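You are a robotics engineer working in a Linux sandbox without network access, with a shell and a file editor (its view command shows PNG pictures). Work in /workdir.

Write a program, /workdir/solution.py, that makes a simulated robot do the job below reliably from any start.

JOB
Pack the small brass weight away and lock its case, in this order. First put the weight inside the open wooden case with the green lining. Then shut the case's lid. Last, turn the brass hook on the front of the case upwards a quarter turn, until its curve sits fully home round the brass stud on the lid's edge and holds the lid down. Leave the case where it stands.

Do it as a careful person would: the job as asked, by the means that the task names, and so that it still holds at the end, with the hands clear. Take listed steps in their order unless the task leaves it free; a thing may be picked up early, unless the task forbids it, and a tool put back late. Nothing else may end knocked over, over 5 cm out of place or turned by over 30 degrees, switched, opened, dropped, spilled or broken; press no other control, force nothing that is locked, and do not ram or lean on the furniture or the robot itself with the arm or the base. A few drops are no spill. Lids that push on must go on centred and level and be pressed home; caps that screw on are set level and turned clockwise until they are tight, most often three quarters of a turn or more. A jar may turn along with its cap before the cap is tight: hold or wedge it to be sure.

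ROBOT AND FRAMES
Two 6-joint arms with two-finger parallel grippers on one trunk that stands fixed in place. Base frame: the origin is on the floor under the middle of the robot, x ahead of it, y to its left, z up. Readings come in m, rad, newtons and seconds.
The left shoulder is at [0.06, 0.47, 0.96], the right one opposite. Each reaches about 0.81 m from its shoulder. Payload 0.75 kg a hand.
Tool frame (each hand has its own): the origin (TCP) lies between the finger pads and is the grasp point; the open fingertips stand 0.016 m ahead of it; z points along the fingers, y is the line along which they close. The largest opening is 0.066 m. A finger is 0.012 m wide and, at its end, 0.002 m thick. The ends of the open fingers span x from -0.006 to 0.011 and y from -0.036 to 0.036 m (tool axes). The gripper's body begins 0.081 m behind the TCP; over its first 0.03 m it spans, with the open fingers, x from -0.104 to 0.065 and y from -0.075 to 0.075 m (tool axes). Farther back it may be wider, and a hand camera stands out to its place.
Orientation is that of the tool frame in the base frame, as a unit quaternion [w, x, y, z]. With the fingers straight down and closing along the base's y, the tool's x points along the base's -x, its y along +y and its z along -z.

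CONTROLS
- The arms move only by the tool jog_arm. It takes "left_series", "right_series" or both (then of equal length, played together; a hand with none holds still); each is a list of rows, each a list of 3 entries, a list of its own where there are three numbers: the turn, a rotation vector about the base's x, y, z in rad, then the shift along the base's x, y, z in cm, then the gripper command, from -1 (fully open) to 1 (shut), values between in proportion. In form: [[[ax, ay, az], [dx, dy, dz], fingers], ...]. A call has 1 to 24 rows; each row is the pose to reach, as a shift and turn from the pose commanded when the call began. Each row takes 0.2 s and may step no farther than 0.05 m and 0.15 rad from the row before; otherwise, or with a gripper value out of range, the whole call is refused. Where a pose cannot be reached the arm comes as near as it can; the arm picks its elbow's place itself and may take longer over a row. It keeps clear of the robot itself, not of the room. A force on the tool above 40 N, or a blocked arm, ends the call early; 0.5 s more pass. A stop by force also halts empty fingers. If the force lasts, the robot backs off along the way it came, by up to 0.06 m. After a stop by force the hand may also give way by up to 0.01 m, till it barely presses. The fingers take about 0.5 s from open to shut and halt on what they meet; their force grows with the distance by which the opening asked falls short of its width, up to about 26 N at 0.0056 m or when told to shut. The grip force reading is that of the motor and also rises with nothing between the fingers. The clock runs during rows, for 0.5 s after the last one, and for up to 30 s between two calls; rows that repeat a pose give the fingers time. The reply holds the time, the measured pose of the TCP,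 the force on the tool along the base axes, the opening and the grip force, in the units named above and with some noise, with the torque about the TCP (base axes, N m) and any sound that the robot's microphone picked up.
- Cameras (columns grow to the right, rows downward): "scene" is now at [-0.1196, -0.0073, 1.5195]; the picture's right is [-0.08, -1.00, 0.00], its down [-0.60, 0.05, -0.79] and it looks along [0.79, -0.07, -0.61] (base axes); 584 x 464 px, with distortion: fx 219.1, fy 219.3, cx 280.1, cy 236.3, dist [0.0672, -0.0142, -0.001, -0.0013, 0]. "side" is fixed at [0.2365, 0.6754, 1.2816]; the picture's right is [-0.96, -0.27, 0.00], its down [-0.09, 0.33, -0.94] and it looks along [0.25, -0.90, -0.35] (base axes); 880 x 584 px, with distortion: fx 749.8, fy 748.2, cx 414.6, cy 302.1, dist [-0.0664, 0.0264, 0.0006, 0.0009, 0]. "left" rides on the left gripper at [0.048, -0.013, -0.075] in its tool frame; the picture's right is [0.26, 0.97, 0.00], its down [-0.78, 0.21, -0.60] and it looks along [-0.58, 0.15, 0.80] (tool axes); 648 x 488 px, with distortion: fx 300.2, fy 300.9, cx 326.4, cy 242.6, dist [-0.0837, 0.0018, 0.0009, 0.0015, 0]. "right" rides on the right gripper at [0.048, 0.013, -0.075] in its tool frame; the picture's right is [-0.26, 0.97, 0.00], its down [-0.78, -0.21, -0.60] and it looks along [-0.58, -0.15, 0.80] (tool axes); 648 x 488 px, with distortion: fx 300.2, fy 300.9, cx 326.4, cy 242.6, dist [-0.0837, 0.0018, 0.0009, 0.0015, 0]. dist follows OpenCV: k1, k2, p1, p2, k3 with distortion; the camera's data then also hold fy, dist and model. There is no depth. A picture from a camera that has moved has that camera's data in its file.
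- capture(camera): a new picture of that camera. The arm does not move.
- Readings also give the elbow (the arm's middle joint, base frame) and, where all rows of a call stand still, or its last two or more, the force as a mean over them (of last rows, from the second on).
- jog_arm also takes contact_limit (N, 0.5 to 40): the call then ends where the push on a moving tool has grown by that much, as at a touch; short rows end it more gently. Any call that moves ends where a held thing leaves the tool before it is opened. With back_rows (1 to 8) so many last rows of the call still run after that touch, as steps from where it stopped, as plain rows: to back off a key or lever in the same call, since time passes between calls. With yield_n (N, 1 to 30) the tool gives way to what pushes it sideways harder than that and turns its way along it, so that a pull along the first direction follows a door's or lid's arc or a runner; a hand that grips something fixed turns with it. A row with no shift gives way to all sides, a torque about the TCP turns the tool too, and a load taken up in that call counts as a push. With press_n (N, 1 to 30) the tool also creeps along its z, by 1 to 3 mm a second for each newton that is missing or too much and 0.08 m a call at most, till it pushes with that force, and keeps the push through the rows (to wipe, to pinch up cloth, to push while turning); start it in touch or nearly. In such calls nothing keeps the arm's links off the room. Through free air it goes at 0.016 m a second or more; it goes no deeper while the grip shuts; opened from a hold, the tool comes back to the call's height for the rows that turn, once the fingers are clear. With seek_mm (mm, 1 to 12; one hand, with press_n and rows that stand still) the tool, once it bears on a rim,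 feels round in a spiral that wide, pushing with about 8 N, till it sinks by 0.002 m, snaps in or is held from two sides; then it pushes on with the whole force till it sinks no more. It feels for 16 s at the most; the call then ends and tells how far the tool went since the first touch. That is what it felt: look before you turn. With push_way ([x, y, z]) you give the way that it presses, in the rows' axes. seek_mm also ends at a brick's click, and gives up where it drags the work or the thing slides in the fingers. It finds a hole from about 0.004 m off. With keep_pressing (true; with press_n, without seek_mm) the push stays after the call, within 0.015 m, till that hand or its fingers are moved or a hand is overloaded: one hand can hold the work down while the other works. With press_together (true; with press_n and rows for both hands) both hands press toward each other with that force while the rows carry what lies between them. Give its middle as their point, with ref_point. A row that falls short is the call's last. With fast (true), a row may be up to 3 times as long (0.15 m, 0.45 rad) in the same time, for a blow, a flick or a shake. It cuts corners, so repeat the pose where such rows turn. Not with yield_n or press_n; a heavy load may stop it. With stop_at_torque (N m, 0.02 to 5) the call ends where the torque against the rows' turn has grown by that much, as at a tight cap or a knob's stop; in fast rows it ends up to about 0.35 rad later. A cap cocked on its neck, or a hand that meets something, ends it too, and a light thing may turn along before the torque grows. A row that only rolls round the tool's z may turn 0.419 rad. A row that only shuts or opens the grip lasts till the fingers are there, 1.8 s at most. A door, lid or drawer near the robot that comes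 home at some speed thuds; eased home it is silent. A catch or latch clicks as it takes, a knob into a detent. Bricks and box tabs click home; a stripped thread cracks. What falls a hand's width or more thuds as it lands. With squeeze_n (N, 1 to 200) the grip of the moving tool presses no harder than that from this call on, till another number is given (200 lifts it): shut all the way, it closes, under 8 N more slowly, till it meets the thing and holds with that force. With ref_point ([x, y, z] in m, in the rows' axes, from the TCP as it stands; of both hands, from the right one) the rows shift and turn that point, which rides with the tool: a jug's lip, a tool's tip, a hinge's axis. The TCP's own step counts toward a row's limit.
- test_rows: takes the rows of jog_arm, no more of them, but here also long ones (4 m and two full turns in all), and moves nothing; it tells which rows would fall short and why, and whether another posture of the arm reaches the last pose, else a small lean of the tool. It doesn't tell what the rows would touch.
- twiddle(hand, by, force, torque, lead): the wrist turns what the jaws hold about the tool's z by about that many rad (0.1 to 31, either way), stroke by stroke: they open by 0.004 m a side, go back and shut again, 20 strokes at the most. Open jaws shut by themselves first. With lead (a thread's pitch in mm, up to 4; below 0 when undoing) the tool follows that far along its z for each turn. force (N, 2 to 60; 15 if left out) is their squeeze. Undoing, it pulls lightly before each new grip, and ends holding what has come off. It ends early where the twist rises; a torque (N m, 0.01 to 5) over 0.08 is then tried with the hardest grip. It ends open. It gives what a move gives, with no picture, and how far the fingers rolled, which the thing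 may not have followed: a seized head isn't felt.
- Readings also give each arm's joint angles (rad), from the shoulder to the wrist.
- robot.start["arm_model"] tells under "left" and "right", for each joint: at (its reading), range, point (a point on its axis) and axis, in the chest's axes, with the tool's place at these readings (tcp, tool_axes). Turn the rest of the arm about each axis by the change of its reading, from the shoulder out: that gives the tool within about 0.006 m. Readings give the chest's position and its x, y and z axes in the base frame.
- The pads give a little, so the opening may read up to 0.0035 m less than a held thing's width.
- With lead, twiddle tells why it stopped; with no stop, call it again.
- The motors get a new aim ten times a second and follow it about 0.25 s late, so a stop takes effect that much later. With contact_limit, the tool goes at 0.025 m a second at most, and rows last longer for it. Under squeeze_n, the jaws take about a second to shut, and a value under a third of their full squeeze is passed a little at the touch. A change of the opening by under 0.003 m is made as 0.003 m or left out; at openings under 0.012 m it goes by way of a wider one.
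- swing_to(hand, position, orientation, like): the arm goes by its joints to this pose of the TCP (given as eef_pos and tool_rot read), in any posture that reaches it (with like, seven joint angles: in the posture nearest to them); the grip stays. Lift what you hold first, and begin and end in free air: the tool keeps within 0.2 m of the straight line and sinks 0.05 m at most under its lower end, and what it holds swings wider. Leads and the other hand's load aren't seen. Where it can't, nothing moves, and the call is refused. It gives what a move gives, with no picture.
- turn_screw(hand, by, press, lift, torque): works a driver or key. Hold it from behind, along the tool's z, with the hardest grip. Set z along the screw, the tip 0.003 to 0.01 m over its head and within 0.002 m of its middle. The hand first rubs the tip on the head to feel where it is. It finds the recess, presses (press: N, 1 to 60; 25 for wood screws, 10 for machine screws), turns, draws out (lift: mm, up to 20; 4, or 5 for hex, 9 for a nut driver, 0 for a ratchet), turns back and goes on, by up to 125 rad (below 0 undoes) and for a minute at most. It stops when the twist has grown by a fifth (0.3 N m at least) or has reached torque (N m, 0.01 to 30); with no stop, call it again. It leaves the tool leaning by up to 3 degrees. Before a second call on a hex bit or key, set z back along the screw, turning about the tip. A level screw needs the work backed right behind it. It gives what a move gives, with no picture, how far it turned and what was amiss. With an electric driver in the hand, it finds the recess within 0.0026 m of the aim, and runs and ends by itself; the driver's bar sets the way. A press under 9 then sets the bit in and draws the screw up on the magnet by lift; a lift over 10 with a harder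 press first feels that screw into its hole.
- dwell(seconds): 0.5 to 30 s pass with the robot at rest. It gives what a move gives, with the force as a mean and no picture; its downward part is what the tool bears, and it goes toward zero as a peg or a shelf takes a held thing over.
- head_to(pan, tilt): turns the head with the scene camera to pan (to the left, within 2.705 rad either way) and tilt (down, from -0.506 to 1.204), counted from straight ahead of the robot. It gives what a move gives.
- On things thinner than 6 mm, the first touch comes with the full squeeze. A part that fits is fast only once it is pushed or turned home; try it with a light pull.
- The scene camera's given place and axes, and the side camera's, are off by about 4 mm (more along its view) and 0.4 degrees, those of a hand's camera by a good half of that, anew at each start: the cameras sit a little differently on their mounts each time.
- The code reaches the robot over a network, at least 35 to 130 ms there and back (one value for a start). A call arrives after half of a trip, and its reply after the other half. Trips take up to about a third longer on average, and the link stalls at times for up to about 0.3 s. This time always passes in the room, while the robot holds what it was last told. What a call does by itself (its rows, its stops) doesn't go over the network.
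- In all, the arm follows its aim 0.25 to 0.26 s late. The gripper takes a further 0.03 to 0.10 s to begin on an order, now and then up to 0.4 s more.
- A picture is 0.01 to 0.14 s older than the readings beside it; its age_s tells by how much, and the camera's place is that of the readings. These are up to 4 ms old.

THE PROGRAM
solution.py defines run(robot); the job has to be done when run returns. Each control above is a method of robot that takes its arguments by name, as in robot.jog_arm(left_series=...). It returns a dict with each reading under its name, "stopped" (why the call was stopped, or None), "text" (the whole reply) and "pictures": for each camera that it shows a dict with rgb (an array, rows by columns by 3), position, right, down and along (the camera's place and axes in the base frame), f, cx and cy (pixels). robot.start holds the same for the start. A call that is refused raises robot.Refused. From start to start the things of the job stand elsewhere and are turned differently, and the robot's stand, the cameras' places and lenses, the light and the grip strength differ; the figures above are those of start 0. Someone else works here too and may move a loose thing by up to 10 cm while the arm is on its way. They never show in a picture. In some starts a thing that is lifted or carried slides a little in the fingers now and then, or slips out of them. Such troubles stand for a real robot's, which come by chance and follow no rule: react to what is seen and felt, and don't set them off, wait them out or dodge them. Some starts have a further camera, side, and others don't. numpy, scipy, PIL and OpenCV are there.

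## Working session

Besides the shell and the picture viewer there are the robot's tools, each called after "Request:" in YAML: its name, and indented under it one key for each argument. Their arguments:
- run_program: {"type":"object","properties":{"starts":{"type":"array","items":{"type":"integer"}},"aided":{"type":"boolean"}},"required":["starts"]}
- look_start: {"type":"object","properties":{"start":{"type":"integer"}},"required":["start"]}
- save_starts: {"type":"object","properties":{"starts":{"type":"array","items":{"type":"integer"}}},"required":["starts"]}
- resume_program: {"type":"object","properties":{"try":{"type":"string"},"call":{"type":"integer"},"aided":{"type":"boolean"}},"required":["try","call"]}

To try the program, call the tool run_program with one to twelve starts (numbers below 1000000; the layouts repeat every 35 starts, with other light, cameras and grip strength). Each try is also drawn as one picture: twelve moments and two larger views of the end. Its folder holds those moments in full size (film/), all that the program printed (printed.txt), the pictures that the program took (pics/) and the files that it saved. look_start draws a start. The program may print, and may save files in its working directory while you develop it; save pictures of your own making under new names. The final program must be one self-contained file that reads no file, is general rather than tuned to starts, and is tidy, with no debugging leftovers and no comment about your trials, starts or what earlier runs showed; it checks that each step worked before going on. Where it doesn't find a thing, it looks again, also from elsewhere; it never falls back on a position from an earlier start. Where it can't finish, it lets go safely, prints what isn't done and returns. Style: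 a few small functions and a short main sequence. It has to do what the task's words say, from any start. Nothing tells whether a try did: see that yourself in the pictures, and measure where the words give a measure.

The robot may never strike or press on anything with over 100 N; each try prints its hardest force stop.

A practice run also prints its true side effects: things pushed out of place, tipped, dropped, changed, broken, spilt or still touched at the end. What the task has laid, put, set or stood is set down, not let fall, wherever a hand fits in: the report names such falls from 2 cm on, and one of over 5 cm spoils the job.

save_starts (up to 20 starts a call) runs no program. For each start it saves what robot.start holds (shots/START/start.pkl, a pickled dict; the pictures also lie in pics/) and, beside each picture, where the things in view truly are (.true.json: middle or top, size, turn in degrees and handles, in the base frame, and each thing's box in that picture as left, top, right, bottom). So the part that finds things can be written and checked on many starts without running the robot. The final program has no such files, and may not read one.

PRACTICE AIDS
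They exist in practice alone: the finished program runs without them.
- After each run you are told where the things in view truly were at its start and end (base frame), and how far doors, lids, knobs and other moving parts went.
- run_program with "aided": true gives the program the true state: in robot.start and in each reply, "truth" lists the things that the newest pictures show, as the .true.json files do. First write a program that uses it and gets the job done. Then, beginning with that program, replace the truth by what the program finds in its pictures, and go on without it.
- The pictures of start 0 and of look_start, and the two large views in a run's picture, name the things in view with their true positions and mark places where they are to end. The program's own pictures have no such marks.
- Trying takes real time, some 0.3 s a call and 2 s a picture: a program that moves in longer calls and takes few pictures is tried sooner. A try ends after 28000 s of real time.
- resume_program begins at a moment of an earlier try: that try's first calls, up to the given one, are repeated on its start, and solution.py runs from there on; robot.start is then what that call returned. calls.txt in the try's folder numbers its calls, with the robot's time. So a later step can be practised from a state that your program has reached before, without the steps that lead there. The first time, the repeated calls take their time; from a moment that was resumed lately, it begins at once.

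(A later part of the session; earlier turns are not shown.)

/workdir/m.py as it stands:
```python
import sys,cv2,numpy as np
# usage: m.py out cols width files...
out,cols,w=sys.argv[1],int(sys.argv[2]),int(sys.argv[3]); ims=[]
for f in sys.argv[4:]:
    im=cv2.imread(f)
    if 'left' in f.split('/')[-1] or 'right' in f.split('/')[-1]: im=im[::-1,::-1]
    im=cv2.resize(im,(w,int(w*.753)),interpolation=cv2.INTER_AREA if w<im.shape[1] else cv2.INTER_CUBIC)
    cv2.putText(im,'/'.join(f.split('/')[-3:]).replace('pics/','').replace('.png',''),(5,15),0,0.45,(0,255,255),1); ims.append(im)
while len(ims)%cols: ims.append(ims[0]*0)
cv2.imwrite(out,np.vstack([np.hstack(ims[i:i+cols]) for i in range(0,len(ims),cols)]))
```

Request:
run_program:
  starts: [377,360,369,373,351,354,353,381,383,384,363,370]

```text
start 377: the program ran to its end; ended at 311 s after 118 calls; force stops 0; side effects: none; picture: runs/029_start377/film.png
truly, at the start (base frame, m): 20 gram weight middle [0.386, 0.036, 0.86], turned 149.0 degrees; weight case middle [0.602, -0.1, 0.872], turned -96.0 degrees; weight case lid middle [0.674, -0.107, 0.947], turned to 100.0 degrees (shut 0.0, open 100.0); weight case hook middle [0.538, -0.152, 0.873], turned to 90.0 degrees (shut 0.0, open 90.0); travelling microscope screw drum middle [0.554, 0.168, 1.12], turned to 0.0 degrees (shut 0.0, open 3600.0)
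truly, at the end (base frame, m): 20 gram weight middle [0.576, -0.174, 0.868], turned 90.0 degrees; weight case middle [0.605, -0.098, 0.872], turned -95.0 degrees; weight case lid middle [0.605, -0.098, 0.902], turned to -0.0 degrees (shut 0.0, open 100.0); weight case hook middle [0.543, -0.141, 0.889], turned to 0.0 degrees (shut 0.0, open 90.0); travelling microscope screw drum middle [0.554, 0.168, 1.12], turned to 0.0 degrees (shut 0.0, open 3600.0)
truly, parts that move: weight case lid turns from 0 (shut) to 100 (open) degrees: 100 at the start, -0 to 100 on the way, -0 at the end; weight case hook turns from 0 (shut) to 90 (open) degrees: 90 at the start, -0 to 90 on the way, 0 at the end; travelling microscope screw drum turns from 0 (shut) to 3600 (open) degrees: 0 at the start, 0 to 0 on the way, 0 at the end; microscope bench third top drawer slides from 0 (shut) to 370 (open) mm: 0 at the start, 0 to 0 on the way, 0 at the end; microscope bench third upper drawer slides from 0 (shut) to 370 (open) mm: 0 at the start, 0 to 0 on the way, 0 at the end; travelling microscope carriage slides from 0 (shut) to 50 (open) mm: 0 at the start, 0 to 0 on the way, 0 at the end
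Done.

start 360: the program ran to its end; ended at 340 s after 119 calls; force stops 0; side effects: none; picture: runs/029_start360/film.png
truly, at the start (base frame, m): 20 gram weight middle [0.445, -0.014, 0.86], turned 53.0 degrees; weight case middle [0.624, -0.118, 0.872], turned -95.0 degrees; weight case lid middle [0.696, -0.125, 0.947], turned to 100.0 degrees (shut 0.0, open 100.0); weight case hook middle [0.56, -0.171, 0.873], turned to 90.0 degrees (shut 0.0, open 90.0); travelling microscope screw drum middle [0.554, 0.168, 1.12], turned to 0.0 degrees (shut 0.0, open 3600.0)
truly, at the end (base frame, m): 20 gram weight middle [0.634, -0.152, 0.868], turned -18.0 degrees; weight case middle [0.626, -0.117, 0.872], turned -94.0 degrees; weight case lid middle [0.626, -0.117, 0.902], turned to -0.0 degrees (shut 0.0, open 100.0); weight case hook middle [0.564, -0.161, 0.889], turned to 0.0 degrees (shut 0.0, open 90.0); travelling microscope screw drum middle [0.554, 0.168, 1.12], turned to 0.0 degrees (shut 0.0, open 3600.0)
truly, parts that move: weight case lid turns from 0 (shut) to 100 (open) degrees: 100 at the start, -0 to 100 on the way, -0 at the end; weight case hook turns from 0 (shut) to 90 (open) degrees: 90 at the start, -0 to 90 on the way, 0 at the end; travelling microscope screw drum turns from 0 (shut) to 3600 (open) degrees: 0 at the start, 0 to 0 on the way, 0 at the end; microscope bench third top drawer slides from 0 (shut) to 370 (open) mm: 0 at the start, 0 to 0 on the way, 0 at the end; microscope bench third upper drawer slides from 0 (shut) to 370 (open) mm: 0 at the start, 0 to 0 on the way, 0 at the end; travelling microscope carriage slides from 0 (shut) to 50 (open) mm: 0 at the start, 0 to 0 on the way,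 0 at the end
Done.

start 369: the program ran to its end; ended at 362 s after 119 calls; force stops 0; side effects: none; picture: runs/029_start369/film.png
truly, at the start (base frame, m): 20 gram weight middle [0.59, 0.199, 0.86], turned -14.0 degrees; weight case middle [0.446, 0.092, 0.872], turned -104.0 degrees; weight case lid middle [0.516, 0.074, 0.947], turned to 100.0 degrees (shut 0.0, open 100.0); weight case hook middle [0.375, 0.05, 0.873], turned to 90.0 degrees (shut 0.0, open 90.0); travelling microscope screw drum middle [0.554, 0.368, 1.12], turned to 0.0 degrees (shut 0.0, open 3600.0)
truly, at the end (base frame, m): 20 gram weight middle [0.431, 0.068, 0.868], turned 57.0 degrees; weight case middle [0.448, 0.093, 0.872], turned -105.0 degrees; weight case lid middle [0.448, 0.093, 0.902], turned to -0.0 degrees (shut 0.0, open 100.0); weight case hook middle [0.379, 0.062, 0.889], turned to 0.0 degrees (shut 0.0, open 90.0); travelling microscope screw drum middle [0.554, 0.368, 1.12], turned to 0.0 degrees (shut 0.0, open 3600.0)
truly, parts that move: weight case lid turns from 0 (shut) to 100 (open) degrees: 100 at the start, -0 to 100 on the way, -0 at the end; weight case hook turns from 0 (shut) to 90 (open) degrees: 90 at the start, -0 to 90 on the way, 0 at the end; travelling microscope screw drum turns from 0 (shut) to 3600 (open) degrees: 0 at the start, 0 to 0 on the way, 0 at the end; microscope bench third top drawer slides from 0 (shut) to 370 (open) mm: 0 at the start, 0 to 0 on the way, 0 at the end; travelling microscope carriage slides from 0 (shut) to 50 (open) mm: 0 at the start, 0 to 0 on the way, 0 at the end; microscope bench third upper drawer slides from 0 (shut) to 370 (open) mm: 0 at the start, 0 to 0 on the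 way, 0 at the end
Done.

start 373: the program ran to its end; ended at 323 s after 124 calls; force stops 0; side effects: none; picture: runs/029_start373/film.png
truly, at the start (base frame, m): 20 gram weight middle [0.595, 0.202, 0.86], turned -61.0 degrees; weight case middle [0.467, 0.051, 0.872], turned -78.0 degrees; weight case lid middle [0.538, 0.067, 0.947], turned to 100.0 degrees (shut 0.0, open 100.0); weight case hook middle [0.422, -0.018, 0.873], turned to 90.0 degrees (shut 0.0, open 90.0); travelling microscope screw drum middle [0.554, 0.418, 1.12], turned to 0.0 degrees (shut 0.0, open 3600.0)
truly, at the end (base frame, m): 20 gram weight middle [0.473, 0.055, 0.868], turned -4.0 degrees; weight case middle [0.472, 0.053, 0.872], turned -78.0 degrees; weight case lid middle [0.471, 0.053, 0.902], turned to -0.0 degrees (shut 0.0, open 100.0); weight case hook middle [0.424, -0.007, 0.889], turned to 0.0 degrees (shut 0.0, open 90.0); travelling microscope screw drum middle [0.554, 0.418, 1.12], turned to 0.0 degrees (shut 0.0, open 3600.0)
truly, parts that move: weight case lid turns from 0 (shut) to 100 (open) degrees: 100 at the start, -0 to 100 on the way, -0 at the end; weight case hook turns from 0 (shut) to 90 (open) degrees: 90 at the start, -0 to 90 on the way, 0 at the end; travelling microscope screw drum turns from 0 (shut) to 3600 (open) degrees: 0 at the start, 0 to 0 on the way, 0 at the end; microscope bench third top drawer slides from 0 (shut) to 370 (open) mm: 0 at the start, 0 to 0 on the way, 0 at the end; travelling microscope carriage slides from 0 (shut) to 50 (open) mm: 0 at the start, 0 to 0 on the way, 0 at the end; microscope bench third upper drawer slides from 0 (shut) to 370 (open) mm: 0 at the start, 0 to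 0 on the way, 0 at the end
Done.

start 351: the program ran to its end; ended at 318 s after 110 calls; force stops 0; side effects: none; picture: runs/029_start351/film.png
truly, at the start (base frame, m): 20 gram weight middle [0.591, 0.242, 0.86], turned -119.0 degrees; weight case middle [0.55, 0.1, 0.872], turned -90.0 degrees; weight case lid middle [0.622, 0.1, 0.947], turned to 100.0 degrees (shut 0.0, open 100.0); weight case hook middle [0.491, 0.042, 0.873], turned to 90.0 degrees (shut 0.0, open 90.0); objective pot cap middle [0.41, 0.96, 0.893], turned 180.0 degrees; objective pot middle [0.41, 0.96, 0.873], turned 180.0 degrees; 10x eyepiece middle [0.645, 0.928, 1.221], turned -90.0 degrees; travelling microscope screw drum middle [0.554, 0.418, 1.12], turned to 0.0 degrees (shut 0.0, open 3600.0); 10x eyepiece middle [0.645, 0.992, 1.221], turned -90.0 degrees
truly, at the end (base frame, m): 20 gram weight middle [0.563, 0.11, 0.868], turned -109.0 degrees; weight case middle [0.553, 0.101, 0.872], turned -90.0 degrees; weight case lid middle [0.553, 0.101, 0.902], turned to -0.0 degrees (shut 0.0, open 100.0); weight case hook middle [0.494, 0.053, 0.889], turned to 0.0 degrees (shut 0.0, open 90.0); travelling microscope screw drum middle [0.554, 0.418, 1.12], turned to 0.0 degrees (shut 0.0, open 3600.0)
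truly, parts that move: weight case lid turns from 0 (shut) to 100 (open) degrees: 100 at the start, -0 to 100 on the way, -0 at the end; weight case hook turns from 0 (shut) to 90 (open) degrees: 90 at the start, -0 to 90 on the way, 0 at the end; travelling microscope screw drum turns from 0 (shut) to 3600 (open) degrees: 0 at the start, 0 to 0 on the way, 0 at the end; travelling microscope zero button slides from 0 (shut) to 3 (open) mm: -0 at the start, -0 to -0 on the way, -0 at the end; travelling microscope carriage slides from 0 (shut) to 50 (open) mm: 0 at the start, 0 to 0 on the way, 0 at the end; microscope bench third top drawer slides from 0 (shut) to 370 (open) mm: 0 at the start, 0 to 0 on the way, 0 at the end; microscope bench third upper drawer slides from 0 (shut) to 370 (open) mm: 0 at the start, 0 to 0 on the way, 0 at the end
Done.

start 354: the program ran to its end; ended at 312 s after 113 calls; force stops 0; side effects: none; picture: runs/029_start354/film.png
truly, at the start (base frame, m): 20 gram weight middle [0.397, 0.107, 0.86], turned 169.0 degrees; weight case middle [0.57, 0.044, 0.872], turned -99.0 degrees; weight case lid middle [0.642, 0.033, 0.947], turned to 100.0 degrees (shut 0.0, open 100.0); weight case hook middle [0.503, -0.004, 0.873], turned to 90.0 degrees (shut 0.0, open 90.0); travelling microscope screw drum middle [0.554, 0.318, 1.12], turned to 0.0 degrees (shut 0.0, open 3600.0)
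truly, at the end (base frame, m): 20 gram weight middle [0.586, 0.078, 0.868], turned -180.0 degrees; weight case middle [0.572, 0.047, 0.872], turned -98.0 degrees; weight case lid middle [0.572, 0.047, 0.902], turned to -0.0 degrees (shut 0.0, open 100.0); weight case hook middle [0.507, 0.007, 0.889], turned to 0.0 degrees (shut 0.0, open 90.0); travelling microscope screw drum middle [0.554, 0.318, 1.12], turned to 0.0 degrees (shut 0.0, open 3600.0)
truly, parts that move: weight case lid turns from 0 (shut) to 100 (open) degrees: 100 at the start, -0 to 100 on the way, -0 at the end; weight case hook turns from 0 (shut) to 90 (open) degrees: 90 at the start, -0 to 90 on the way, 0 at the end; travelling microscope screw drum turns from 0 (shut) to 3600 (open) degrees: 0 at the start, 0 to 0 on the way, 0 at the end; microscope bench third top drawer slides from 0 (shut) to 370 (open) mm: 0 at the start, 0 to 0 on the way, 0 at the end; microscope bench third upper drawer slides from 0 (shut) to 370 (open) mm: 0 at the start, 0 to 0 on the way, 0 at the end; travelling microscope carriage slides from 0 (shut) to 50 (open) mm: 0 at the start, 0 to 0 on the way, 0 at the end
Done.

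start 353: the program ran to its end; ended at 349 s after 130 calls; force stops 0; side effects: none; picture: runs/029_start353/film.png
truly, at the start (base frame, m): 20 gram weight middle [0.488, 0.19, 0.86], turned -74.0 degrees; weight case middle [0.6, -0.075, 0.872], turned -86.0 degrees; weight case lid middle [0.672, -0.07, 0.947], turned to 100.0 degrees (shut 0.0, open 100.0); weight case hook middle [0.546, -0.138, 0.873], turned to 90.0 degrees (shut 0.0, open 90.0); objective pot cap middle [0.41, 0.91, 0.893], turned 180.0 degrees; objective pot middle [0.41, 0.91, 0.873], turned 180.0 degrees; travelling microscope screw drum middle [0.553, 0.37, 1.12], turned to 0.0 degrees (shut 0.0, open 3600.0); travelling microscope zero button middle [0.69, 0.505, 0.881], slid to -0.0 (shut 0.0, open 0.003); microscope cover middle [0.732, 0.907, 1.078], its own corners [[0.837, 1.075, 0.855], [0.598, 1.097, 0.85], [0.645, 0.663, 0.86], [0.873, 0.811, 0.858]], 23% lying open; microscope stage middle [0.725, 0.91, 1.002], slid to -0.0 (shut 0.0, open 0.024)
truly, at the end (base frame, m): 20 gram weight middle [0.614, -0.106, 0.868], turned -158.0 degrees; weight case middle [0.603, -0.071, 0.872], turned -85.0 degrees; weight case lid middle [0.602, -0.071, 0.902], turned to -0.0 degrees (shut 0.0, open 100.0); weight case hook middle [0.548, -0.124, 0.889], turned to 0.0 degrees (shut 0.0, open 90.0); travelling microscope screw drum middle [0.553, 0.37, 1.12], turned to 0.0 degrees (shut 0.0, open 3600.0)
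truly, parts that move: weight case lid turns from 0 (shut) to 100 (open) degrees: 100 at the start, -0 to 100 on the way, -0 at the end; weight case hook turns from 0 (shut) to 90 (open) degrees: 90 at the start, -0 to 90 on the way, 0 at the end; travelling microscope screw drum turns from 0 (shut) to 3600 (open) degrees: 0 at the start, 0 to 0 on the way, 0 at the end; travelling microscope zero button slides from 0 (shut) to 3 (open) mm: -0 at the start, -0 to -0 on the way, -0 at the end; microscope stage slides from 0 (shut) to 24 (open) mm: -0 at the start, -0 to -0 on the way, -0 at the end; travelling microscope carriage slides from 0 (shut) to 50 (open) mm: 0 at the start, 0 to 0 on the way, 0 at the end; microscope bench third top drawer slides from 0 (shut) to 370 (open) mm: 0 at the start, 0 to 0 on the way, 0 at the end; microscope bench third upper drawer slides from 0 (shut) to 370 (open) mm: 0 at the start, 0 to 0 on the way, 0 at the end
Done.

start 381: the program ran to its end; ended at 370 s after 126 calls; force stops 0; side effects: none; picture: runs/029_start381/film.png
truly, at the start (base frame, m): 20 gram weight middle [0.424, 0.242, 0.86], turned 84.0 degrees; weight case middle [0.599, 0.131, 0.872], turned -101.0 degrees; weight case lid middle [0.67, 0.118, 0.947], turned to 100.0 degrees (shut 0.0, open 100.0); weight case hook middle [0.531, 0.084, 0.873], turned to 90.0 degrees (shut 0.0, open 90.0); travelling microscope screw drum middle [0.554, 0.418, 1.12], turned to 0.0 degrees (shut 0.0, open 3600.0)
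truly, at the end (base frame, m): 20 gram weight middle [0.61, 0.138, 0.868], turned 62.0 degrees; weight case middle [0.599, 0.133, 0.872], turned -101.0 degrees; weight case lid middle [0.599, 0.133, 0.902], turned to -0.0 degrees (shut 0.0, open 100.0); weight case hook middle [0.533, 0.096, 0.889], turned to 0.0 degrees (shut 0.0, open 90.0); travelling microscope screw drum middle [0.554, 0.418, 1.12], turned to 0.0 degrees (shut 0.0, open 3600.0)
truly, parts that move: weight case lid turns from 0 (shut) to 100 (open) degrees: 100 at the start, -0 to 100 on the way, -0 at the end; weight case hook turns from 0 (shut) to 90 (open) degrees: 90 at the start, -0 to 90 on the way, 0 at the end; travelling microscope screw drum turns from 0 (shut) to 3600 (open) degrees: 0 at the start, 0 to 0 on the way, 0 at the end; microscope bench third top drawer slides from 0 (shut) to 370 (open) mm: 0 at the start, 0 to 0 on the way, 0 at the end; travelling microscope carriage slides from 0 (shut) to 50 (open) mm: 0 at the start, 0 to 0 on the way, 0 at the end; microscope bench third upper drawer slides from 0 (shut) to 370 (open) mm: 0 at the start, 0 to 0 on the way, 0 at the end
Done.

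start 383: the program ran to its end; ended at 405 s after 151 calls; force stops 0; side effects: none; picture: runs/029_start383/film.png
truly, at the start (base frame, m): 20 gram weight middle [0.46, 0.069, 0.86], turned -33.0 degrees; weight case middle [0.584, -0.036, 0.872], turned -92.0 degrees; weight case lid middle [0.656, -0.038, 0.947], turned to 100.0 degrees (shut 0.0, open 100.0); weight case hook middle [0.524, -0.092, 0.873], turned to 90.0 degrees (shut 0.0, open 90.0); travelling microscope screw drum middle [0.554, 0.268, 1.12], turned to 0.0 degrees (shut 0.0, open 3600.0)
truly, at the end (base frame, m): 20 gram weight middle [0.606, -0.072, 0.868], turned -87.0 degrees; weight case middle [0.588, -0.031, 0.872], turned -92.0 degrees; weight case lid middle [0.588, -0.031, 0.902], turned to -0.0 degrees (shut 0.0, open 100.0); weight case hook middle [0.528, -0.077, 0.889], turned to 0.0 degrees (shut 0.0, open 90.0); travelling microscope screw drum middle [0.554, 0.268, 1.12], turned to 0.0 degrees (shut 0.0, open 3600.0)
truly, parts that move: weight case lid turns from 0 (shut) to 100 (open) degrees: 100 at the start, -0 to 100 on the way, -0 at the end; weight case hook turns from 0 (shut) to 90 (open) degrees: 90 at the start, -0 to 90 on the way, 0 at the end; travelling microscope screw drum turns from 0 (shut) to 3600 (open) degrees: 0 at the start, 0 to 0 on the way, 0 at the end; microscope bench third top drawer slides from 0 (shut) to 370 (open) mm: 0 at the start, 0 to 0 on the way, 0 at the end; microscope bench third upper drawer slides from 0 (shut) to 370 (open) mm: 0 at the start, 0 to 0 on the way, 0 at the end; travelling microscope carriage slides from 0 (shut) to 50 (open) mm: 0 at the start, 0 to 0 on the way, 0 at the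 end
shut_lid: the case is not as expected
Done.

start 384: the program ran to its end; ended at 312 s after 111 calls; force stops 0; side effects: none; picture: runs/029_start384/film.png
truly, at the start (base frame, m): 20 gram weight middle [0.465, -0.013, 0.86], turned 106.0 degrees; weight case middle [0.582, -0.074, 0.872], turned -102.0 degrees; weight case lid middle [0.653, -0.09, 0.947], turned to 100.0 degrees (shut 0.0, open 100.0); weight case hook middle [0.512, -0.119, 0.873], turned to 90.0 degrees (shut 0.0, open 90.0); travelling microscope screw drum middle [0.554, 0.268, 1.12], turned to 0.0 degrees (shut 0.0, open 3600.0)
truly, at the end (base frame, m): 20 gram weight middle [0.591, -0.103, 0.868], turned 51.0 degrees; weight case middle [0.586, -0.071, 0.872], turned -102.0 degrees; weight case lid middle [0.586, -0.071, 0.902], turned to -0.0 degrees (shut 0.0, open 100.0); weight case hook middle [0.519, -0.105, 0.889], turned to 0.0 degrees (shut 0.0, open 90.0); travelling microscope screw drum middle [0.554, 0.268, 1.12], turned to 0.0 degrees (shut 0.0, open 3600.0)
truly, parts that move: weight case lid turns from 0 (shut) to 100 (open) degrees: 100 at the start, -0 to 100 on the way, -0 at the end; weight case hook turns from 0 (shut) to 90 (open) degrees: 90 at the start, -0 to 90 on the way, 0 at the end; travelling microscope screw drum turns from 0 (shut) to 3600 (open) degrees: 0 at the start, 0 to 0 on the way, 0 at the end; microscope bench third top drawer slides from 0 (shut) to 370 (open) mm: 0 at the start, 0 to 0 on the way, 0 at the end; microscope bench third upper drawer slides from 0 (shut) to 370 (open) mm: 0 at the start, 0 to 0 on the way, 0 at the end; travelling microscope carriage slides from 0 (shut) to 50 (open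) mm: 0 at the start, 0 to 0 on the way, 0 at the end
Done.

start 363: the program ran to its end; ended at 365 s after 125 calls; force stops 0; side effects: none; picture: runs/029_start363/film.png
truly, at the start (base frame, m): 20 gram weight middle [0.429, 0.248, 0.86], turned 175.0 degrees; weight case middle [0.547, 0.146, 0.872], turned -97.0 degrees; weight case lid middle [0.619, 0.138, 0.947], turned to 100.0 degrees (shut 0.0, open 100.0); weight case hook middle [0.482, 0.095, 0.873], turned to 90.0 degrees (shut 0.0, open 90.0); travelling microscope screw drum middle [0.554, 0.418, 1.12], turned to 0.0 degrees (shut 0.0, open 3600.0)
truly, at the end (base frame, m): 20 gram weight middle [0.557, 0.144, 0.868], turned 159.0 degrees; weight case middle [0.548, 0.148, 0.872], turned -98.0 degrees; weight case lid middle [0.548, 0.148, 0.902], turned to -0.0 degrees (shut 0.0, open 100.0); weight case hook middle [0.483, 0.107, 0.889], turned to 0.0 degrees (shut 0.0, open 90.0); travelling microscope screw drum middle [0.554, 0.418, 1.12], turned to 0.0 degrees (shut 0.0, open 3600.0)
truly, parts that move: weight case lid turns from 0 (shut) to 100 (open) degrees: 100 at the start, -0 to 100 on the way, -0 at the end; weight case hook turns from 0 (shut) to 90 (open) degrees: 90 at the start, -0 to 90 on the way, 0 at the end; travelling microscope screw drum turns from 0 (shut) to 3600 (open) degrees: 0 at the start, 0 to 0 on the way, 0 at the end; microscope bench third top drawer slides from 0 (shut) to 370 (open) mm: 0 at the start, 0 to 0 on the way, 0 at the end; microscope bench third upper drawer slides from 0 (shut) to 370 (open) mm: 0 at the start, 0 to 0 on the way, 0 at the end; travelling microscope carriage slides from 0 (shut) to 50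 (open) mm: 0 at the start, 0 to 0 on the way, 0 at the end
Done.

start 370: the program ran to its end; ended at 329 s after 124 calls; force stops 0; side effects: none; picture: runs/029_start370/film.png
truly, at the start (base frame, m): 20 gram weight middle [0.46, 0.041, 0.86], turned -84.0 degrees; weight case middle [0.557, -0.033, 0.872], turned -96.0 degrees; weight case lid middle [0.629, -0.041, 0.947], turned to 100.0 degrees (shut 0.0, open 100.0); weight case hook middle [0.493, -0.085, 0.873], turned to 90.0 degrees (shut 0.0, open 90.0); travelling microscope screw drum middle [0.554, 0.268, 1.12], turned to 0.0 degrees (shut 0.0, open 3600.0)
truly, at the end (base frame, m): 20 gram weight middle [0.566, -0.067, 0.868], turned -135.0 degrees; weight case middle [0.56, -0.03, 0.872], turned -96.0 degrees; weight case lid middle [0.56, -0.03, 0.902], turned to -0.0 degrees (shut 0.0, open 100.0); weight case hook middle [0.497, -0.073, 0.889], turned to 0.0 degrees (shut 0.0, open 90.0); travelling microscope screw drum middle [0.554, 0.268, 1.12], turned to 0.0 degrees (shut 0.0, open 3600.0)
truly, parts that move: weight case lid turns from 0 (shut) to 100 (open) degrees: 100 at the start, -0 to 100 on the way, -0 at the end; weight case hook turns from 0 (shut) to 90 (open) degrees: 90 at the start, -0 to 90 on the way, 0 at the end; travelling microscope screw drum turns from 0 (shut) to 3600 (open) degrees: 0 at the start, 0 to 0 on the way, 0 at the end; microscope bench third top drawer slides from 0 (shut) to 370 (open) mm: 0 at the start, 0 to 0 on the way, 0 at the end; microscope bench third upper drawer slides from 0 (shut) to 370 (open) mm: 0 at the start, 0 to 0 on the way, 0 at the end; travelling microscope carriage slides from 0 (shut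) to 50 (open) mm: 0 at the start, 0 to 0 on the way, 0 at the end
Done.
```

```bash
cd /workdir; P=runs/029_start377/pics; ls $P | grep png | tr '\n' ' '; python3 m.py v/a.png 4 380 $(ls $P/*right.png | sed -n '7,10p')
```

```text
000_left.png 000_right.png 000_scene.png 000_side.png 008_scene.png 011_right.png 014_right.png 016_right.png 021_left.png 024_left.png 027_left.png 036_right.png 043_right.png 052_right.png 066_right.png 070_right.png 076_right.png 090_right.png 094_right.png 098_right.png 115_right.png 120_right.png 134_right.png 140_right.png 
```

View /workdir/v/a.png

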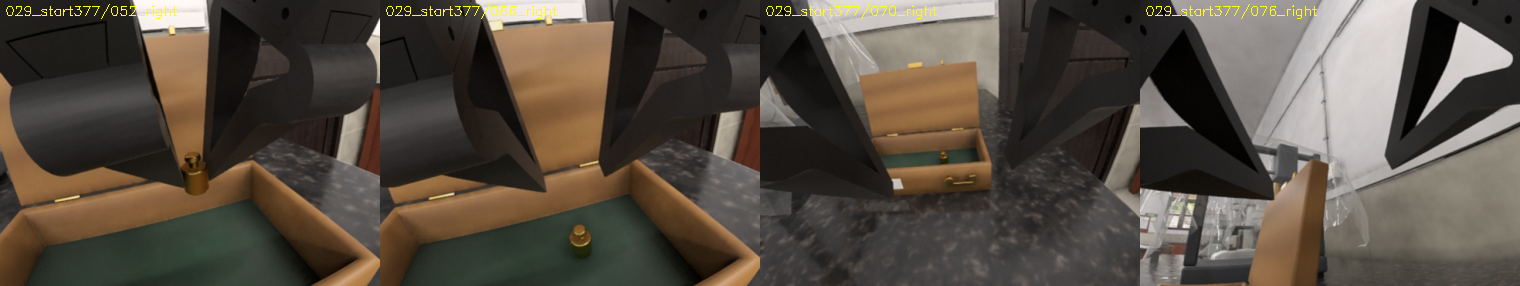

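Request:
run_program:
  starts: [350,352,355,356,357,358,359,361,362,364,365,366]

```text
start 350: the program ran to its end; ended at 306 s after 113 calls; force stops 0; side effects: none; picture: runs/030_start350/film.png
truly, at the start (base frame, m): 20 gram weight middle [0.466, 0.151, 0.86], turned 46.0 degrees; weight case middle [0.55, 0.05, 0.872], turned -90.0 degrees; weight case lid middle [0.622, 0.05, 0.947], turned to 100.0 degrees (shut 0.0, open 100.0); weight case hook middle [0.491, -0.008, 0.873], turned to 90.0 degrees (shut 0.0, open 90.0); travelling microscope screw drum middle [0.554, 0.368, 1.12], turned to 0.0 degrees (shut 0.0, open 3600.0)
truly, at the end (base frame, m): 20 gram weight middle [0.563, 0.082, 0.868], turned 44.0 degrees; weight case middle [0.553, 0.053, 0.872], turned -90.0 degrees; weight case lid middle [0.553, 0.053, 0.902], turned to -0.0 degrees (shut 0.0, open 100.0); weight case hook middle [0.494, 0.005, 0.889], turned to 0.0 degrees (shut 0.0, open 90.0); travelling microscope screw drum middle [0.554, 0.368, 1.12], turned to 0.0 degrees (shut 0.0, open 3600.0)
truly, parts that move: weight case lid turns from 0 (shut) to 100 (open) degrees: 100 at the start, -0 to 100 on the way, -0 at the end; weight case hook turns from 0 (shut) to 90 (open) degrees: 90 at the start, -0 to 90 on the way, 0 at the end; travelling microscope screw drum turns from 0 (shut) to 3600 (open) degrees: 0 at the start, 0 to 0 on the way, 0 at the end; microscope bench third top drawer slides from 0 (shut) to 370 (open) mm: 0 at the start, 0 to 0 on the way, 0 at the end; microscope bench third upper drawer slides from 0 (shut) to 370 (open) mm: 0 at the start, 0 to 0 on the way, 0 at the end; travelling microscope carriage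 slides from 0 (shut) to 50 (open) mm: 0 at the start, 0 to 0 on the way, 0 at the end
Done.

start 352: the program ran to its end; ended at 405 s after 130 calls; force stops 0; side effects: none; picture: runs/030_start352/film.png
truly, at the start (base frame, m): 20 gram weight middle [0.433, 0.162, 0.86], turned -112.0 degrees; weight case middle [0.508, -0.004, 0.872], turned -78.0 degrees; weight case lid middle [0.579, 0.01, 0.947], turned to 100.0 degrees (shut 0.0, open 100.0); weight case hook middle [0.462, -0.073, 0.873], turned to 90.0 degrees (shut 0.0, open 90.0); travelling microscope screw drum middle [0.554, 0.368, 1.12], turned to 0.0 degrees (shut 0.0, open 3600.0)
truly, at the end (base frame, m): 20 gram weight middle [0.517, 0.028, 0.868], turned -111.0 degrees; weight case middle [0.51, -0.001, 0.872], turned -79.0 degrees; weight case lid middle [0.51, -0.001, 0.902], turned to -0.0 degrees (shut 0.0, open 100.0); weight case hook middle [0.462, -0.06, 0.889], turned to 0.0 degrees (shut 0.0, open 90.0); travelling microscope screw drum middle [0.554, 0.368, 1.12], turned to 0.0 degrees (shut 0.0, open 3600.0)
truly, parts that move: weight case lid turns from 0 (shut) to 100 (open) degrees: 100 at the start, -0 to 100 on the way, -0 at the end; weight case hook turns from 0 (shut) to 90 (open) degrees: 90 at the start, -0 to 90 on the way, 0 at the end; travelling microscope screw drum turns from 0 (shut) to 3600 (open) degrees: 0 at the start, 0 to 0 on the way, 0 at the end; microscope bench third top drawer slides from 0 (shut) to 370 (open) mm: 0 at the start, 0 to 0 on the way, 0 at the end; microscope bench third upper drawer slides from 0 (shut) to 370 (open) mm: 0 at the start, 0 to 0 on the way, 0 at the end
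pack_weight: the weight is gone from its place
Done.

start 355: the program ran to its end; ended at 319 s after 115 calls; force stops 0; side effects: none; picture: runs/030_start355/film.png
truly, at the start (base frame, m): 20 gram weight middle [0.396, 0.068, 0.86], turned 171.0 degrees; weight case middle [0.486, -0.033, 0.872], turned -82.0 degrees; weight case lid middle [0.558, -0.023, 0.947], turned to 100.0 degrees (shut 0.0, open 100.0); weight case hook middle [0.436, -0.099, 0.873], turned to 90.0 degrees (shut 0.0, open 90.0); travelling microscope screw drum middle [0.554, 0.318, 1.12], turned to 0.0 degrees (shut 0.0, open 3600.0)
truly, at the end (base frame, m): 20 gram weight middle [0.497, -0.031, 0.868], turned 156.0 degrees; weight case middle [0.489, -0.028, 0.872], turned -83.0 degrees; weight case lid middle [0.489, -0.028, 0.902], turned to -0.0 degrees (shut 0.0, open 100.0); weight case hook middle [0.437, -0.083, 0.889], turned to 0.0 degrees (shut 0.0, open 90.0); travelling microscope screw drum middle [0.554, 0.318, 1.12], turned to 0.0 degrees (shut 0.0, open 3600.0)
truly, parts that move: weight case lid turns from 0 (shut) to 100 (open) degrees: 100 at the start, -0 to 100 on the way, -0 at the end; weight case hook turns from 0 (shut) to 90 (open) degrees: 90 at the start, -0 to 90 on the way, 0 at the end; travelling microscope screw drum turns from 0 (shut) to 3600 (open) degrees: 0 at the start, 0 to 0 on the way, 0 at the end; microscope bench third top drawer slides from 0 (shut) to 370 (open) mm: 0 at the start, 0 to 0 on the way, 0 at the end; microscope bench third upper drawer slides from 0 (shut) to 370 (open) mm: 0 at the start, 0 to 0 on the way, 0 at the end
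Done.

start 356: the program ran to its end; ended at 311 s after 110 calls; force stops 0; side effects: none; picture: runs/030_start356/film.png
truly, at the start (base frame, m): 20 gram weight middle [0.458, 0.19, 0.86], turned -100.0 degrees; weight case middle [0.56, -0.001, 0.872], turned -84.0 degrees; weight case lid middle [0.632, 0.007, 0.947], turned to 100.0 degrees (shut 0.0, open 100.0); weight case hook middle [0.508, -0.066, 0.873], turned to 90.0 degrees (shut 0.0, open 90.0); travelling microscope screw drum middle [0.554, 0.368, 1.12], turned to 0.0 degrees (shut 0.0, open 3600.0)
truly, at the end (base frame, m): 20 gram weight middle [0.563, 0.031, 0.868], turned -120.0 degrees; weight case middle [0.563, 0.003, 0.872], turned -83.0 degrees; weight case lid middle [0.563, 0.003, 0.902], turned to -0.0 degrees (shut 0.0, open 100.0); weight case hook middle [0.511, -0.052, 0.889], turned to 0.0 degrees (shut 0.0, open 90.0); travelling microscope screw drum middle [0.554, 0.368, 1.12], turned to 0.0 degrees (shut 0.0, open 3600.0)
truly, parts that move: weight case lid turns from 0 (shut) to 100 (open) degrees: 100 at the start, -0 to 100 on the way, -0 at the end; weight case hook turns from 0 (shut) to 90 (open) degrees: 90 at the start, -0 to 90 on the way, 0 at the end; travelling microscope screw drum turns from 0 (shut) to 3600 (open) degrees: 0 at the start, 0 to 0 on the way, 0 at the end; microscope bench third top drawer slides from 0 (shut) to 370 (open) mm: 0 at the start, 0 to 0 on the way, 0 at the end; microscope bench third upper drawer slides from 0 (shut) to 370 (open) mm: 0 at the start, 0 to 0 on the way, 0 at the end; travelling microscope carriage slides from 0 (shut) to 50 (open) mm: 0 at the start, 0 to 0 on the way, 0 at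 the end
Done.

start 357: the program ran to its end; ended at 359 s after 122 calls; force stops 0; side effects: none; picture: runs/030_start357/film.png
truly, at the start (base frame, m): 20 gram weight middle [0.445, 0.231, 0.86], turned -179.0 degrees; weight case middle [0.566, 0.093, 0.872], turned -101.0 degrees; weight case lid middle [0.637, 0.079, 0.947], turned to 100.0 degrees (shut 0.0, open 100.0); weight case hook middle [0.497, 0.047, 0.873], turned to 90.0 degrees (shut 0.0, open 90.0); travelling microscope screw drum middle [0.554, 0.418, 1.12], turned to 0.0 degrees (shut 0.0, open 3600.0)
truly, at the end (base frame, m): 20 gram weight middle [0.577, 0.099, 0.868], turned 157.0 degrees; weight case middle [0.566, 0.094, 0.872], turned -101.0 degrees; weight case lid middle [0.566, 0.094, 0.902], turned to -0.0 degrees (shut 0.0, open 100.0); weight case hook middle [0.499, 0.058, 0.889], turned to 0.0 degrees (shut 0.0, open 90.0); travelling microscope screw drum middle [0.554, 0.418, 1.12], turned to 0.0 degrees (shut 0.0, open 3600.0)
truly, parts that move: weight case lid turns from 0 (shut) to 100 (open) degrees: 100 at the start, -0 to 100 on the way, -0 at the end; weight case hook turns from 0 (shut) to 90 (open) degrees: 90 at the start, -0 to 90 on the way, 0 at the end; travelling microscope screw drum turns from 0 (shut) to 3600 (open) degrees: 0 at the start, 0 to 0 on the way, 0 at the end; microscope bench third top drawer slides from 0 (shut) to 370 (open) mm: 0 at the start, 0 to 0 on the way, 0 at the end; microscope bench third upper drawer slides from 0 (shut) to 370 (open) mm: 0 at the start, 0 to 0 on the way, 0 at the end; travelling microscope carriage slides from 0 (shut) to 50 (open) mm: 0 at the start, 0 to 0 on the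 way, 0 at the end
Done.

start 358: the program ran to its end; ended at 365 s after 124 calls; force stops 0; side effects: none; picture: runs/030_start358/film.png
truly, at the start (base frame, m): 20 gram weight middle [0.436, 0.106, 0.86], turned -97.0 degrees; weight case middle [0.501, -0.113, 0.872], turned -84.0 degrees; weight case lid middle [0.573, -0.105, 0.947], turned to 100.0 degrees (shut 0.0, open 100.0); weight case hook middle [0.449, -0.177, 0.873], turned to 90.0 degrees (shut 0.0, open 90.0); travelling microscope screw drum middle [0.554, 0.318, 1.12], turned to 0.0 degrees (shut 0.0, open 3600.0)
truly, at the end (base frame, m): 20 gram weight middle [0.511, -0.109, 0.868], turned -157.0 degrees; weight case middle [0.503, -0.109, 0.872], turned -83.0 degrees; weight case lid middle [0.503, -0.109, 0.902], turned to -0.0 degrees (shut 0.0, open 100.0); weight case hook middle [0.45, -0.164, 0.889], turned to 0.0 degrees (shut 0.0, open 90.0); travelling microscope screw drum middle [0.554, 0.318, 1.12], turned to 0.0 degrees (shut 0.0, open 3600.0)
truly, parts that move: weight case lid turns from 0 (shut) to 100 (open) degrees: 100 at the start, -0 to 100 on the way, -0 at the end; weight case hook turns from 0 (shut) to 90 (open) degrees: 90 at the start, -0 to 90 on the way, 0 at the end; travelling microscope screw drum turns from 0 (shut) to 3600 (open) degrees: 0 at the start, 0 to 0 on the way, 0 at the end; microscope bench third top drawer slides from 0 (shut) to 370 (open) mm: 0 at the start, 0 to 0 on the way, 0 at the end; microscope bench third upper drawer slides from 0 (shut) to 370 (open) mm: 0 at the start, 0 to 0 on the way, 0 at the end
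Done.

start 359: the program ran to its end; ended at 318 s after 117 calls; force stops 0; side effects: none; picture: runs/030_start359/film.png
truly, at the start (base frame, m): 20 gram weight middle [0.441, 0.056, 0.86], turned 72.0 degrees; weight case middle [0.494, -0.097, 0.872], turned -102.0 degrees; weight case lid middle [0.565, -0.112, 0.947], turned to 100.0 degrees (shut 0.0, open 100.0); weight case hook middle [0.425, -0.142, 0.873], turned to 90.0 degrees (shut 0.0, open 90.0); travelling microscope screw drum middle [0.554, 0.318, 1.12], turned to 0.0 degrees (shut 0.0, open 3600.0)
truly, at the end (base frame, m): 20 gram weight middle [0.507, -0.095, 0.868], turned 31.0 degrees; weight case middle [0.497, -0.093, 0.872], turned -103.0 degrees; weight case lid middle [0.497, -0.093, 0.902], turned to -0.0 degrees (shut 0.0, open 100.0); weight case hook middle [0.429, -0.127, 0.889], turned to 0.0 degrees (shut 0.0, open 90.0); travelling microscope screw drum middle [0.554, 0.318, 1.12], turned to 0.0 degrees (shut 0.0, open 3600.0)
truly, parts that move: weight case lid turns from 0 (shut) to 100 (open) degrees: 100 at the start, -0 to 100 on the way, -0 at the end; weight case hook turns from 0 (shut) to 90 (open) degrees: 90 at the start, -0 to 90 on the way, 0 at the end; travelling microscope screw drum turns from 0 (shut) to 3600 (open) degrees: 0 at the start, 0 to 0 on the way, 0 at the end; microscope bench third top drawer slides from 0 (shut) to 370 (open) mm: 0 at the start, 0 to 0 on the way, 0 at the end; microscope bench third upper drawer slides from 0 (shut) to 370 (open) mm: 0 at the start, 0 to 0 on the way, 0 at the end
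Done.

start 361: the program ran to its end; ended at 346 s after 115 calls; force stops 0; side effects: none; picture: runs/030_start361/film.png
truly, at the start (base frame, m): 20 gram weight middle [0.387, 0.081, 0.86], turned -38.0 degrees; weight case middle [0.476, -0.026, 0.872], turned -90.0 degrees; weight case lid middle [0.548, -0.026, 0.947], turned to 100.0 degrees (shut 0.0, open 100.0); weight case hook middle [0.417, -0.085, 0.873], turned to 90.0 degrees (shut 0.0, open 90.0); travelling microscope screw drum middle [0.554, 0.318, 1.12], turned to 0.0 degrees (shut 0.0, open 3600.0)
truly, at the end (base frame, m): 20 gram weight middle [0.492, -0.03, 0.868], turned -43.0 degrees; weight case middle [0.48, -0.022, 0.872], turned -90.0 degrees; weight case lid middle [0.48, -0.022, 0.902], turned to -0.0 degrees (shut 0.0, open 100.0); weight case hook middle [0.421, -0.07, 0.889], turned to 0.0 degrees (shut 0.0, open 90.0); travelling microscope screw drum middle [0.554, 0.318, 1.12], turned to 0.0 degrees (shut 0.0, open 3600.0)
truly, parts that move: weight case lid turns from 0 (shut) to 100 (open) degrees: 100 at the start, -0 to 100 on the way, -0 at the end; weight case hook turns from 0 (shut) to 90 (open) degrees: 90 at the start, -0 to 90 on the way, 0 at the end; travelling microscope screw drum turns from 0 (shut) to 3600 (open) degrees: 0 at the start, 0 to 0 on the way, 0 at the end; microscope bench third top drawer slides from 0 (shut) to 370 (open) mm: 0 at the start, 0 to 0 on the way, 0 at the end; microscope bench third upper drawer slides from 0 (shut) to 370 (open) mm: 0 at the start, 0 to 0 on the way, 0 at the end
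Done.

start 362: the program ran to its end; ended at 320 s after 105 calls; force stops 0; side effects: none; picture: runs/030_start362/film.png
truly, at the start (base frame, m): 20 gram weight middle [0.466, 0.118, 0.86], turned 31.0 degrees; weight case middle [0.478, -0.034, 0.872], turned -81.0 degrees; weight case lid middle [0.549, -0.022, 0.947], turned to 100.0 degrees (shut 0.0, open 100.0); weight case hook middle [0.43, -0.101, 0.873], turned to 90.0 degrees (shut 0.0, open 90.0); travelling microscope screw drum middle [0.554, 0.368, 1.12], turned to 0.0 degrees (shut 0.0, open 3600.0)
truly, at the end (base frame, m): 20 gram weight middle [0.482, -0.003, 0.868], turned 43.0 degrees; weight case middle [0.481, -0.027, 0.872], turned -79.0 degrees; weight case lid middle [0.48, -0.027, 0.902], turned to -0.0 degrees (shut 0.0, open 100.0); weight case hook middle [0.432, -0.085, 0.889], turned to 0.0 degrees (shut 0.0, open 90.0); travelling microscope screw drum middle [0.554, 0.368, 1.12], turned to 0.0 degrees (shut 0.0, open 3600.0)
truly, parts that move: weight case lid turns from 0 (shut) to 100 (open) degrees: 100 at the start, -0 to 100 on the way, -0 at the end; weight case hook turns from 0 (shut) to 90 (open) degrees: 90 at the start, -0 to 90 on the way, 0 at the end; travelling microscope screw drum turns from 0 (shut) to 3600 (open) degrees: 0 at the start, 0 to 0 on the way, 0 at the end; microscope bench third top drawer slides from 0 (shut) to 370 (open) mm: 0 at the start, 0 to 0 on the way, 0 at the end; microscope bench third upper drawer slides from 0 (shut) to 370 (open) mm: 0 at the start, 0 to 0 on the way, 0 at the end; travelling microscope zero button slides from 0 (shut) to 3 (open) mm: -0 at the start, -0 to -0 on the way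, -0 at the end
Done.

start 364: the program ran to its end; ended at 300 s after 113 calls; force stops 0; side effects: none; picture: runs/030_start364/film.png
truly, at the start (base frame, m): 20 gram weight middle [0.489, 0.185, 0.86], turned -1.0 degrees; weight case middle [0.55, 0.05, 0.872], turned -90.0 degrees; weight case lid middle [0.622, 0.05, 0.947], turned to 100.0 degrees (shut 0.0, open 100.0); weight case hook middle [0.491, -0.008, 0.873], turned to 90.0 degrees (shut 0.0, open 90.0); travelling microscope screw drum middle [0.554, 0.368, 1.12], turned to 0.0 degrees (shut 0.0, open 3600.0)
truly, at the end (base frame, m): 20 gram weight middle [0.566, 0.081, 0.868], turned 10.0 degrees; weight case middle [0.555, 0.052, 0.872], turned -89.0 degrees; weight case lid middle [0.555, 0.052, 0.902], turned to -0.0 degrees (shut 0.0, open 100.0); weight case hook middle [0.497, 0.003, 0.889], turned to 0.0 degrees (shut 0.0, open 90.0); travelling microscope screw drum middle [0.554, 0.368, 1.12], turned to 0.0 degrees (shut 0.0, open 3600.0)
truly, parts that move: weight case lid turns from 0 (shut) to 100 (open) degrees: 100 at the start, -0 to 100 on the way, -0 at the end; weight case hook turns from 0 (shut) to 90 (open) degrees: 90 at the start, -0 to 90 on the way, 0 at the end; travelling microscope screw drum turns from 0 (shut) to 3600 (open) degrees: 0 at the start, 0 to 0 on the way, 0 at the end; microscope bench third top drawer slides from 0 (shut) to 370 (open) mm: 0 at the start, 0 to 0 on the way, 0 at the end; microscope bench third upper drawer slides from 0 (shut) to 370 (open) mm: 0 at the start, 0 to 0 on the way, 0 at the end; travelling microscope carriage slides from 0 (shut) to 50 (open) mm: 0 at the start, 0 to 0 on the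 way, 0 at the end
Done.

start 365: the program ran to its end; ended at 317 s after 111 calls; force stops 0; side effects: none; picture: runs/030_start365/film.png
truly, at the start (base frame, m): 20 gram weight middle [0.448, 0.062, 0.86], turned 130.0 degrees; weight case middle [0.596, 0.024, 0.872], turned -76.0 degrees; weight case lid middle [0.666, 0.042, 0.947], turned to 100.0 degrees (shut 0.0, open 100.0); weight case hook middle [0.554, -0.047, 0.873], turned to 90.0 degrees (shut 0.0, open 90.0); travelling microscope screw drum middle [0.554, 0.368, 1.12], turned to 0.0 degrees (shut 0.0, open 3600.0)
truly, at the end (base frame, m): 20 gram weight middle [0.599, 0.063, 0.868], turned 124.0 degrees; weight case middle [0.597, 0.027, 0.872], turned -76.0 degrees; weight case lid middle [0.597, 0.027, 0.902], turned to -0.0 degrees (shut 0.0, open 100.0); weight case hook middle [0.552, -0.034, 0.889], turned to 0.0 degrees (shut 0.0, open 90.0); travelling microscope screw drum middle [0.554, 0.368, 1.12], turned to 0.0 degrees (shut 0.0, open 3600.0)
truly, parts that move: weight case lid turns from 0 (shut) to 100 (open) degrees: 100 at the start, -0 to 100 on the way, -0 at the end; weight case hook turns from 0 (shut) to 90 (open) degrees: 90 at the start, -0 to 90 on the way, 0 at the end; travelling microscope screw drum turns from 0 (shut) to 3600 (open) degrees: 0 at the start, 0 to 0 on the way, 0 at the end; microscope bench third top drawer slides from 0 (shut) to 370 (open) mm: 0 at the start, 0 to 0 on the way, 0 at the end; microscope bench third upper drawer slides from 0 (shut) to 370 (open) mm: 0 at the start, 0 to 0 on the way, 0 at the end; travelling microscope carriage slides from 0 (shut) to 50 (open) mm: 0 at the start, 0 to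 0 on the way, 0 at the end
Done.

start 366: the program ran to its end; ended at 301 s after 103 calls; force stops 0; side effects: none; picture: runs/030_start366/film.png
truly, at the start (base frame, m): 20 gram weight middle [0.459, 0.143, 0.86], turned 109.0 degrees; weight case middle [0.489, -0.009, 0.872], turned -97.0 degrees; weight case lid middle [0.561, -0.018, 0.947], turned to 100.0 degrees (shut 0.0, open 100.0); weight case hook middle [0.423, -0.059, 0.873], turned to 90.0 degrees (shut 0.0, open 90.0); travelling microscope screw drum middle [0.604, 0.368, 1.12], turned to 0.0 degrees (shut 0.0, open 3600.0)
truly, at the end (base frame, m): 20 gram weight middle [0.508, 0.018, 0.868], turned 162.0 degrees; weight case middle [0.493, -0.009, 0.872], turned -98.0 degrees; weight case lid middle [0.493, -0.009, 0.902], turned to -0.0 degrees (shut 0.0, open 100.0); weight case hook middle [0.428, -0.048, 0.889], turned to 0.0 degrees (shut 0.0, open 90.0); travelling microscope screw drum middle [0.604, 0.368, 1.12], turned to 0.0 degrees (shut 0.0, open 3600.0)
truly, parts that move: weight case lid turns from 0 (shut) to 100 (open) degrees: 100 at the start, -0 to 100 on the way, -0 at the end; weight case hook turns from 0 (shut) to 90 (open) degrees: 90 at the start, -0 to 90 on the way, 0 at the end; travelling microscope screw drum turns from 0 (shut) to 3600 (open) degrees: 0 at the start, 0 to 0 on the way, 0 at the end; microscope bench third top drawer slides from 0 (shut) to 370 (open) mm: 0 at the start, 0 to 0 on the way, 0 at the end; microscope bench third upper drawer slides from 0 (shut) to 370 (open) mm: 0 at the start, 0 to 0 on the way, 0 at the end
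Done.
```

```bash
cd /workdir && md5sum solution.py good_029.py
```

```text
148c84a694a37394ae9b7a43034e3e9d  solution.py
148c84a694a37394ae9b7a43034e3e9d  good_029.py
```

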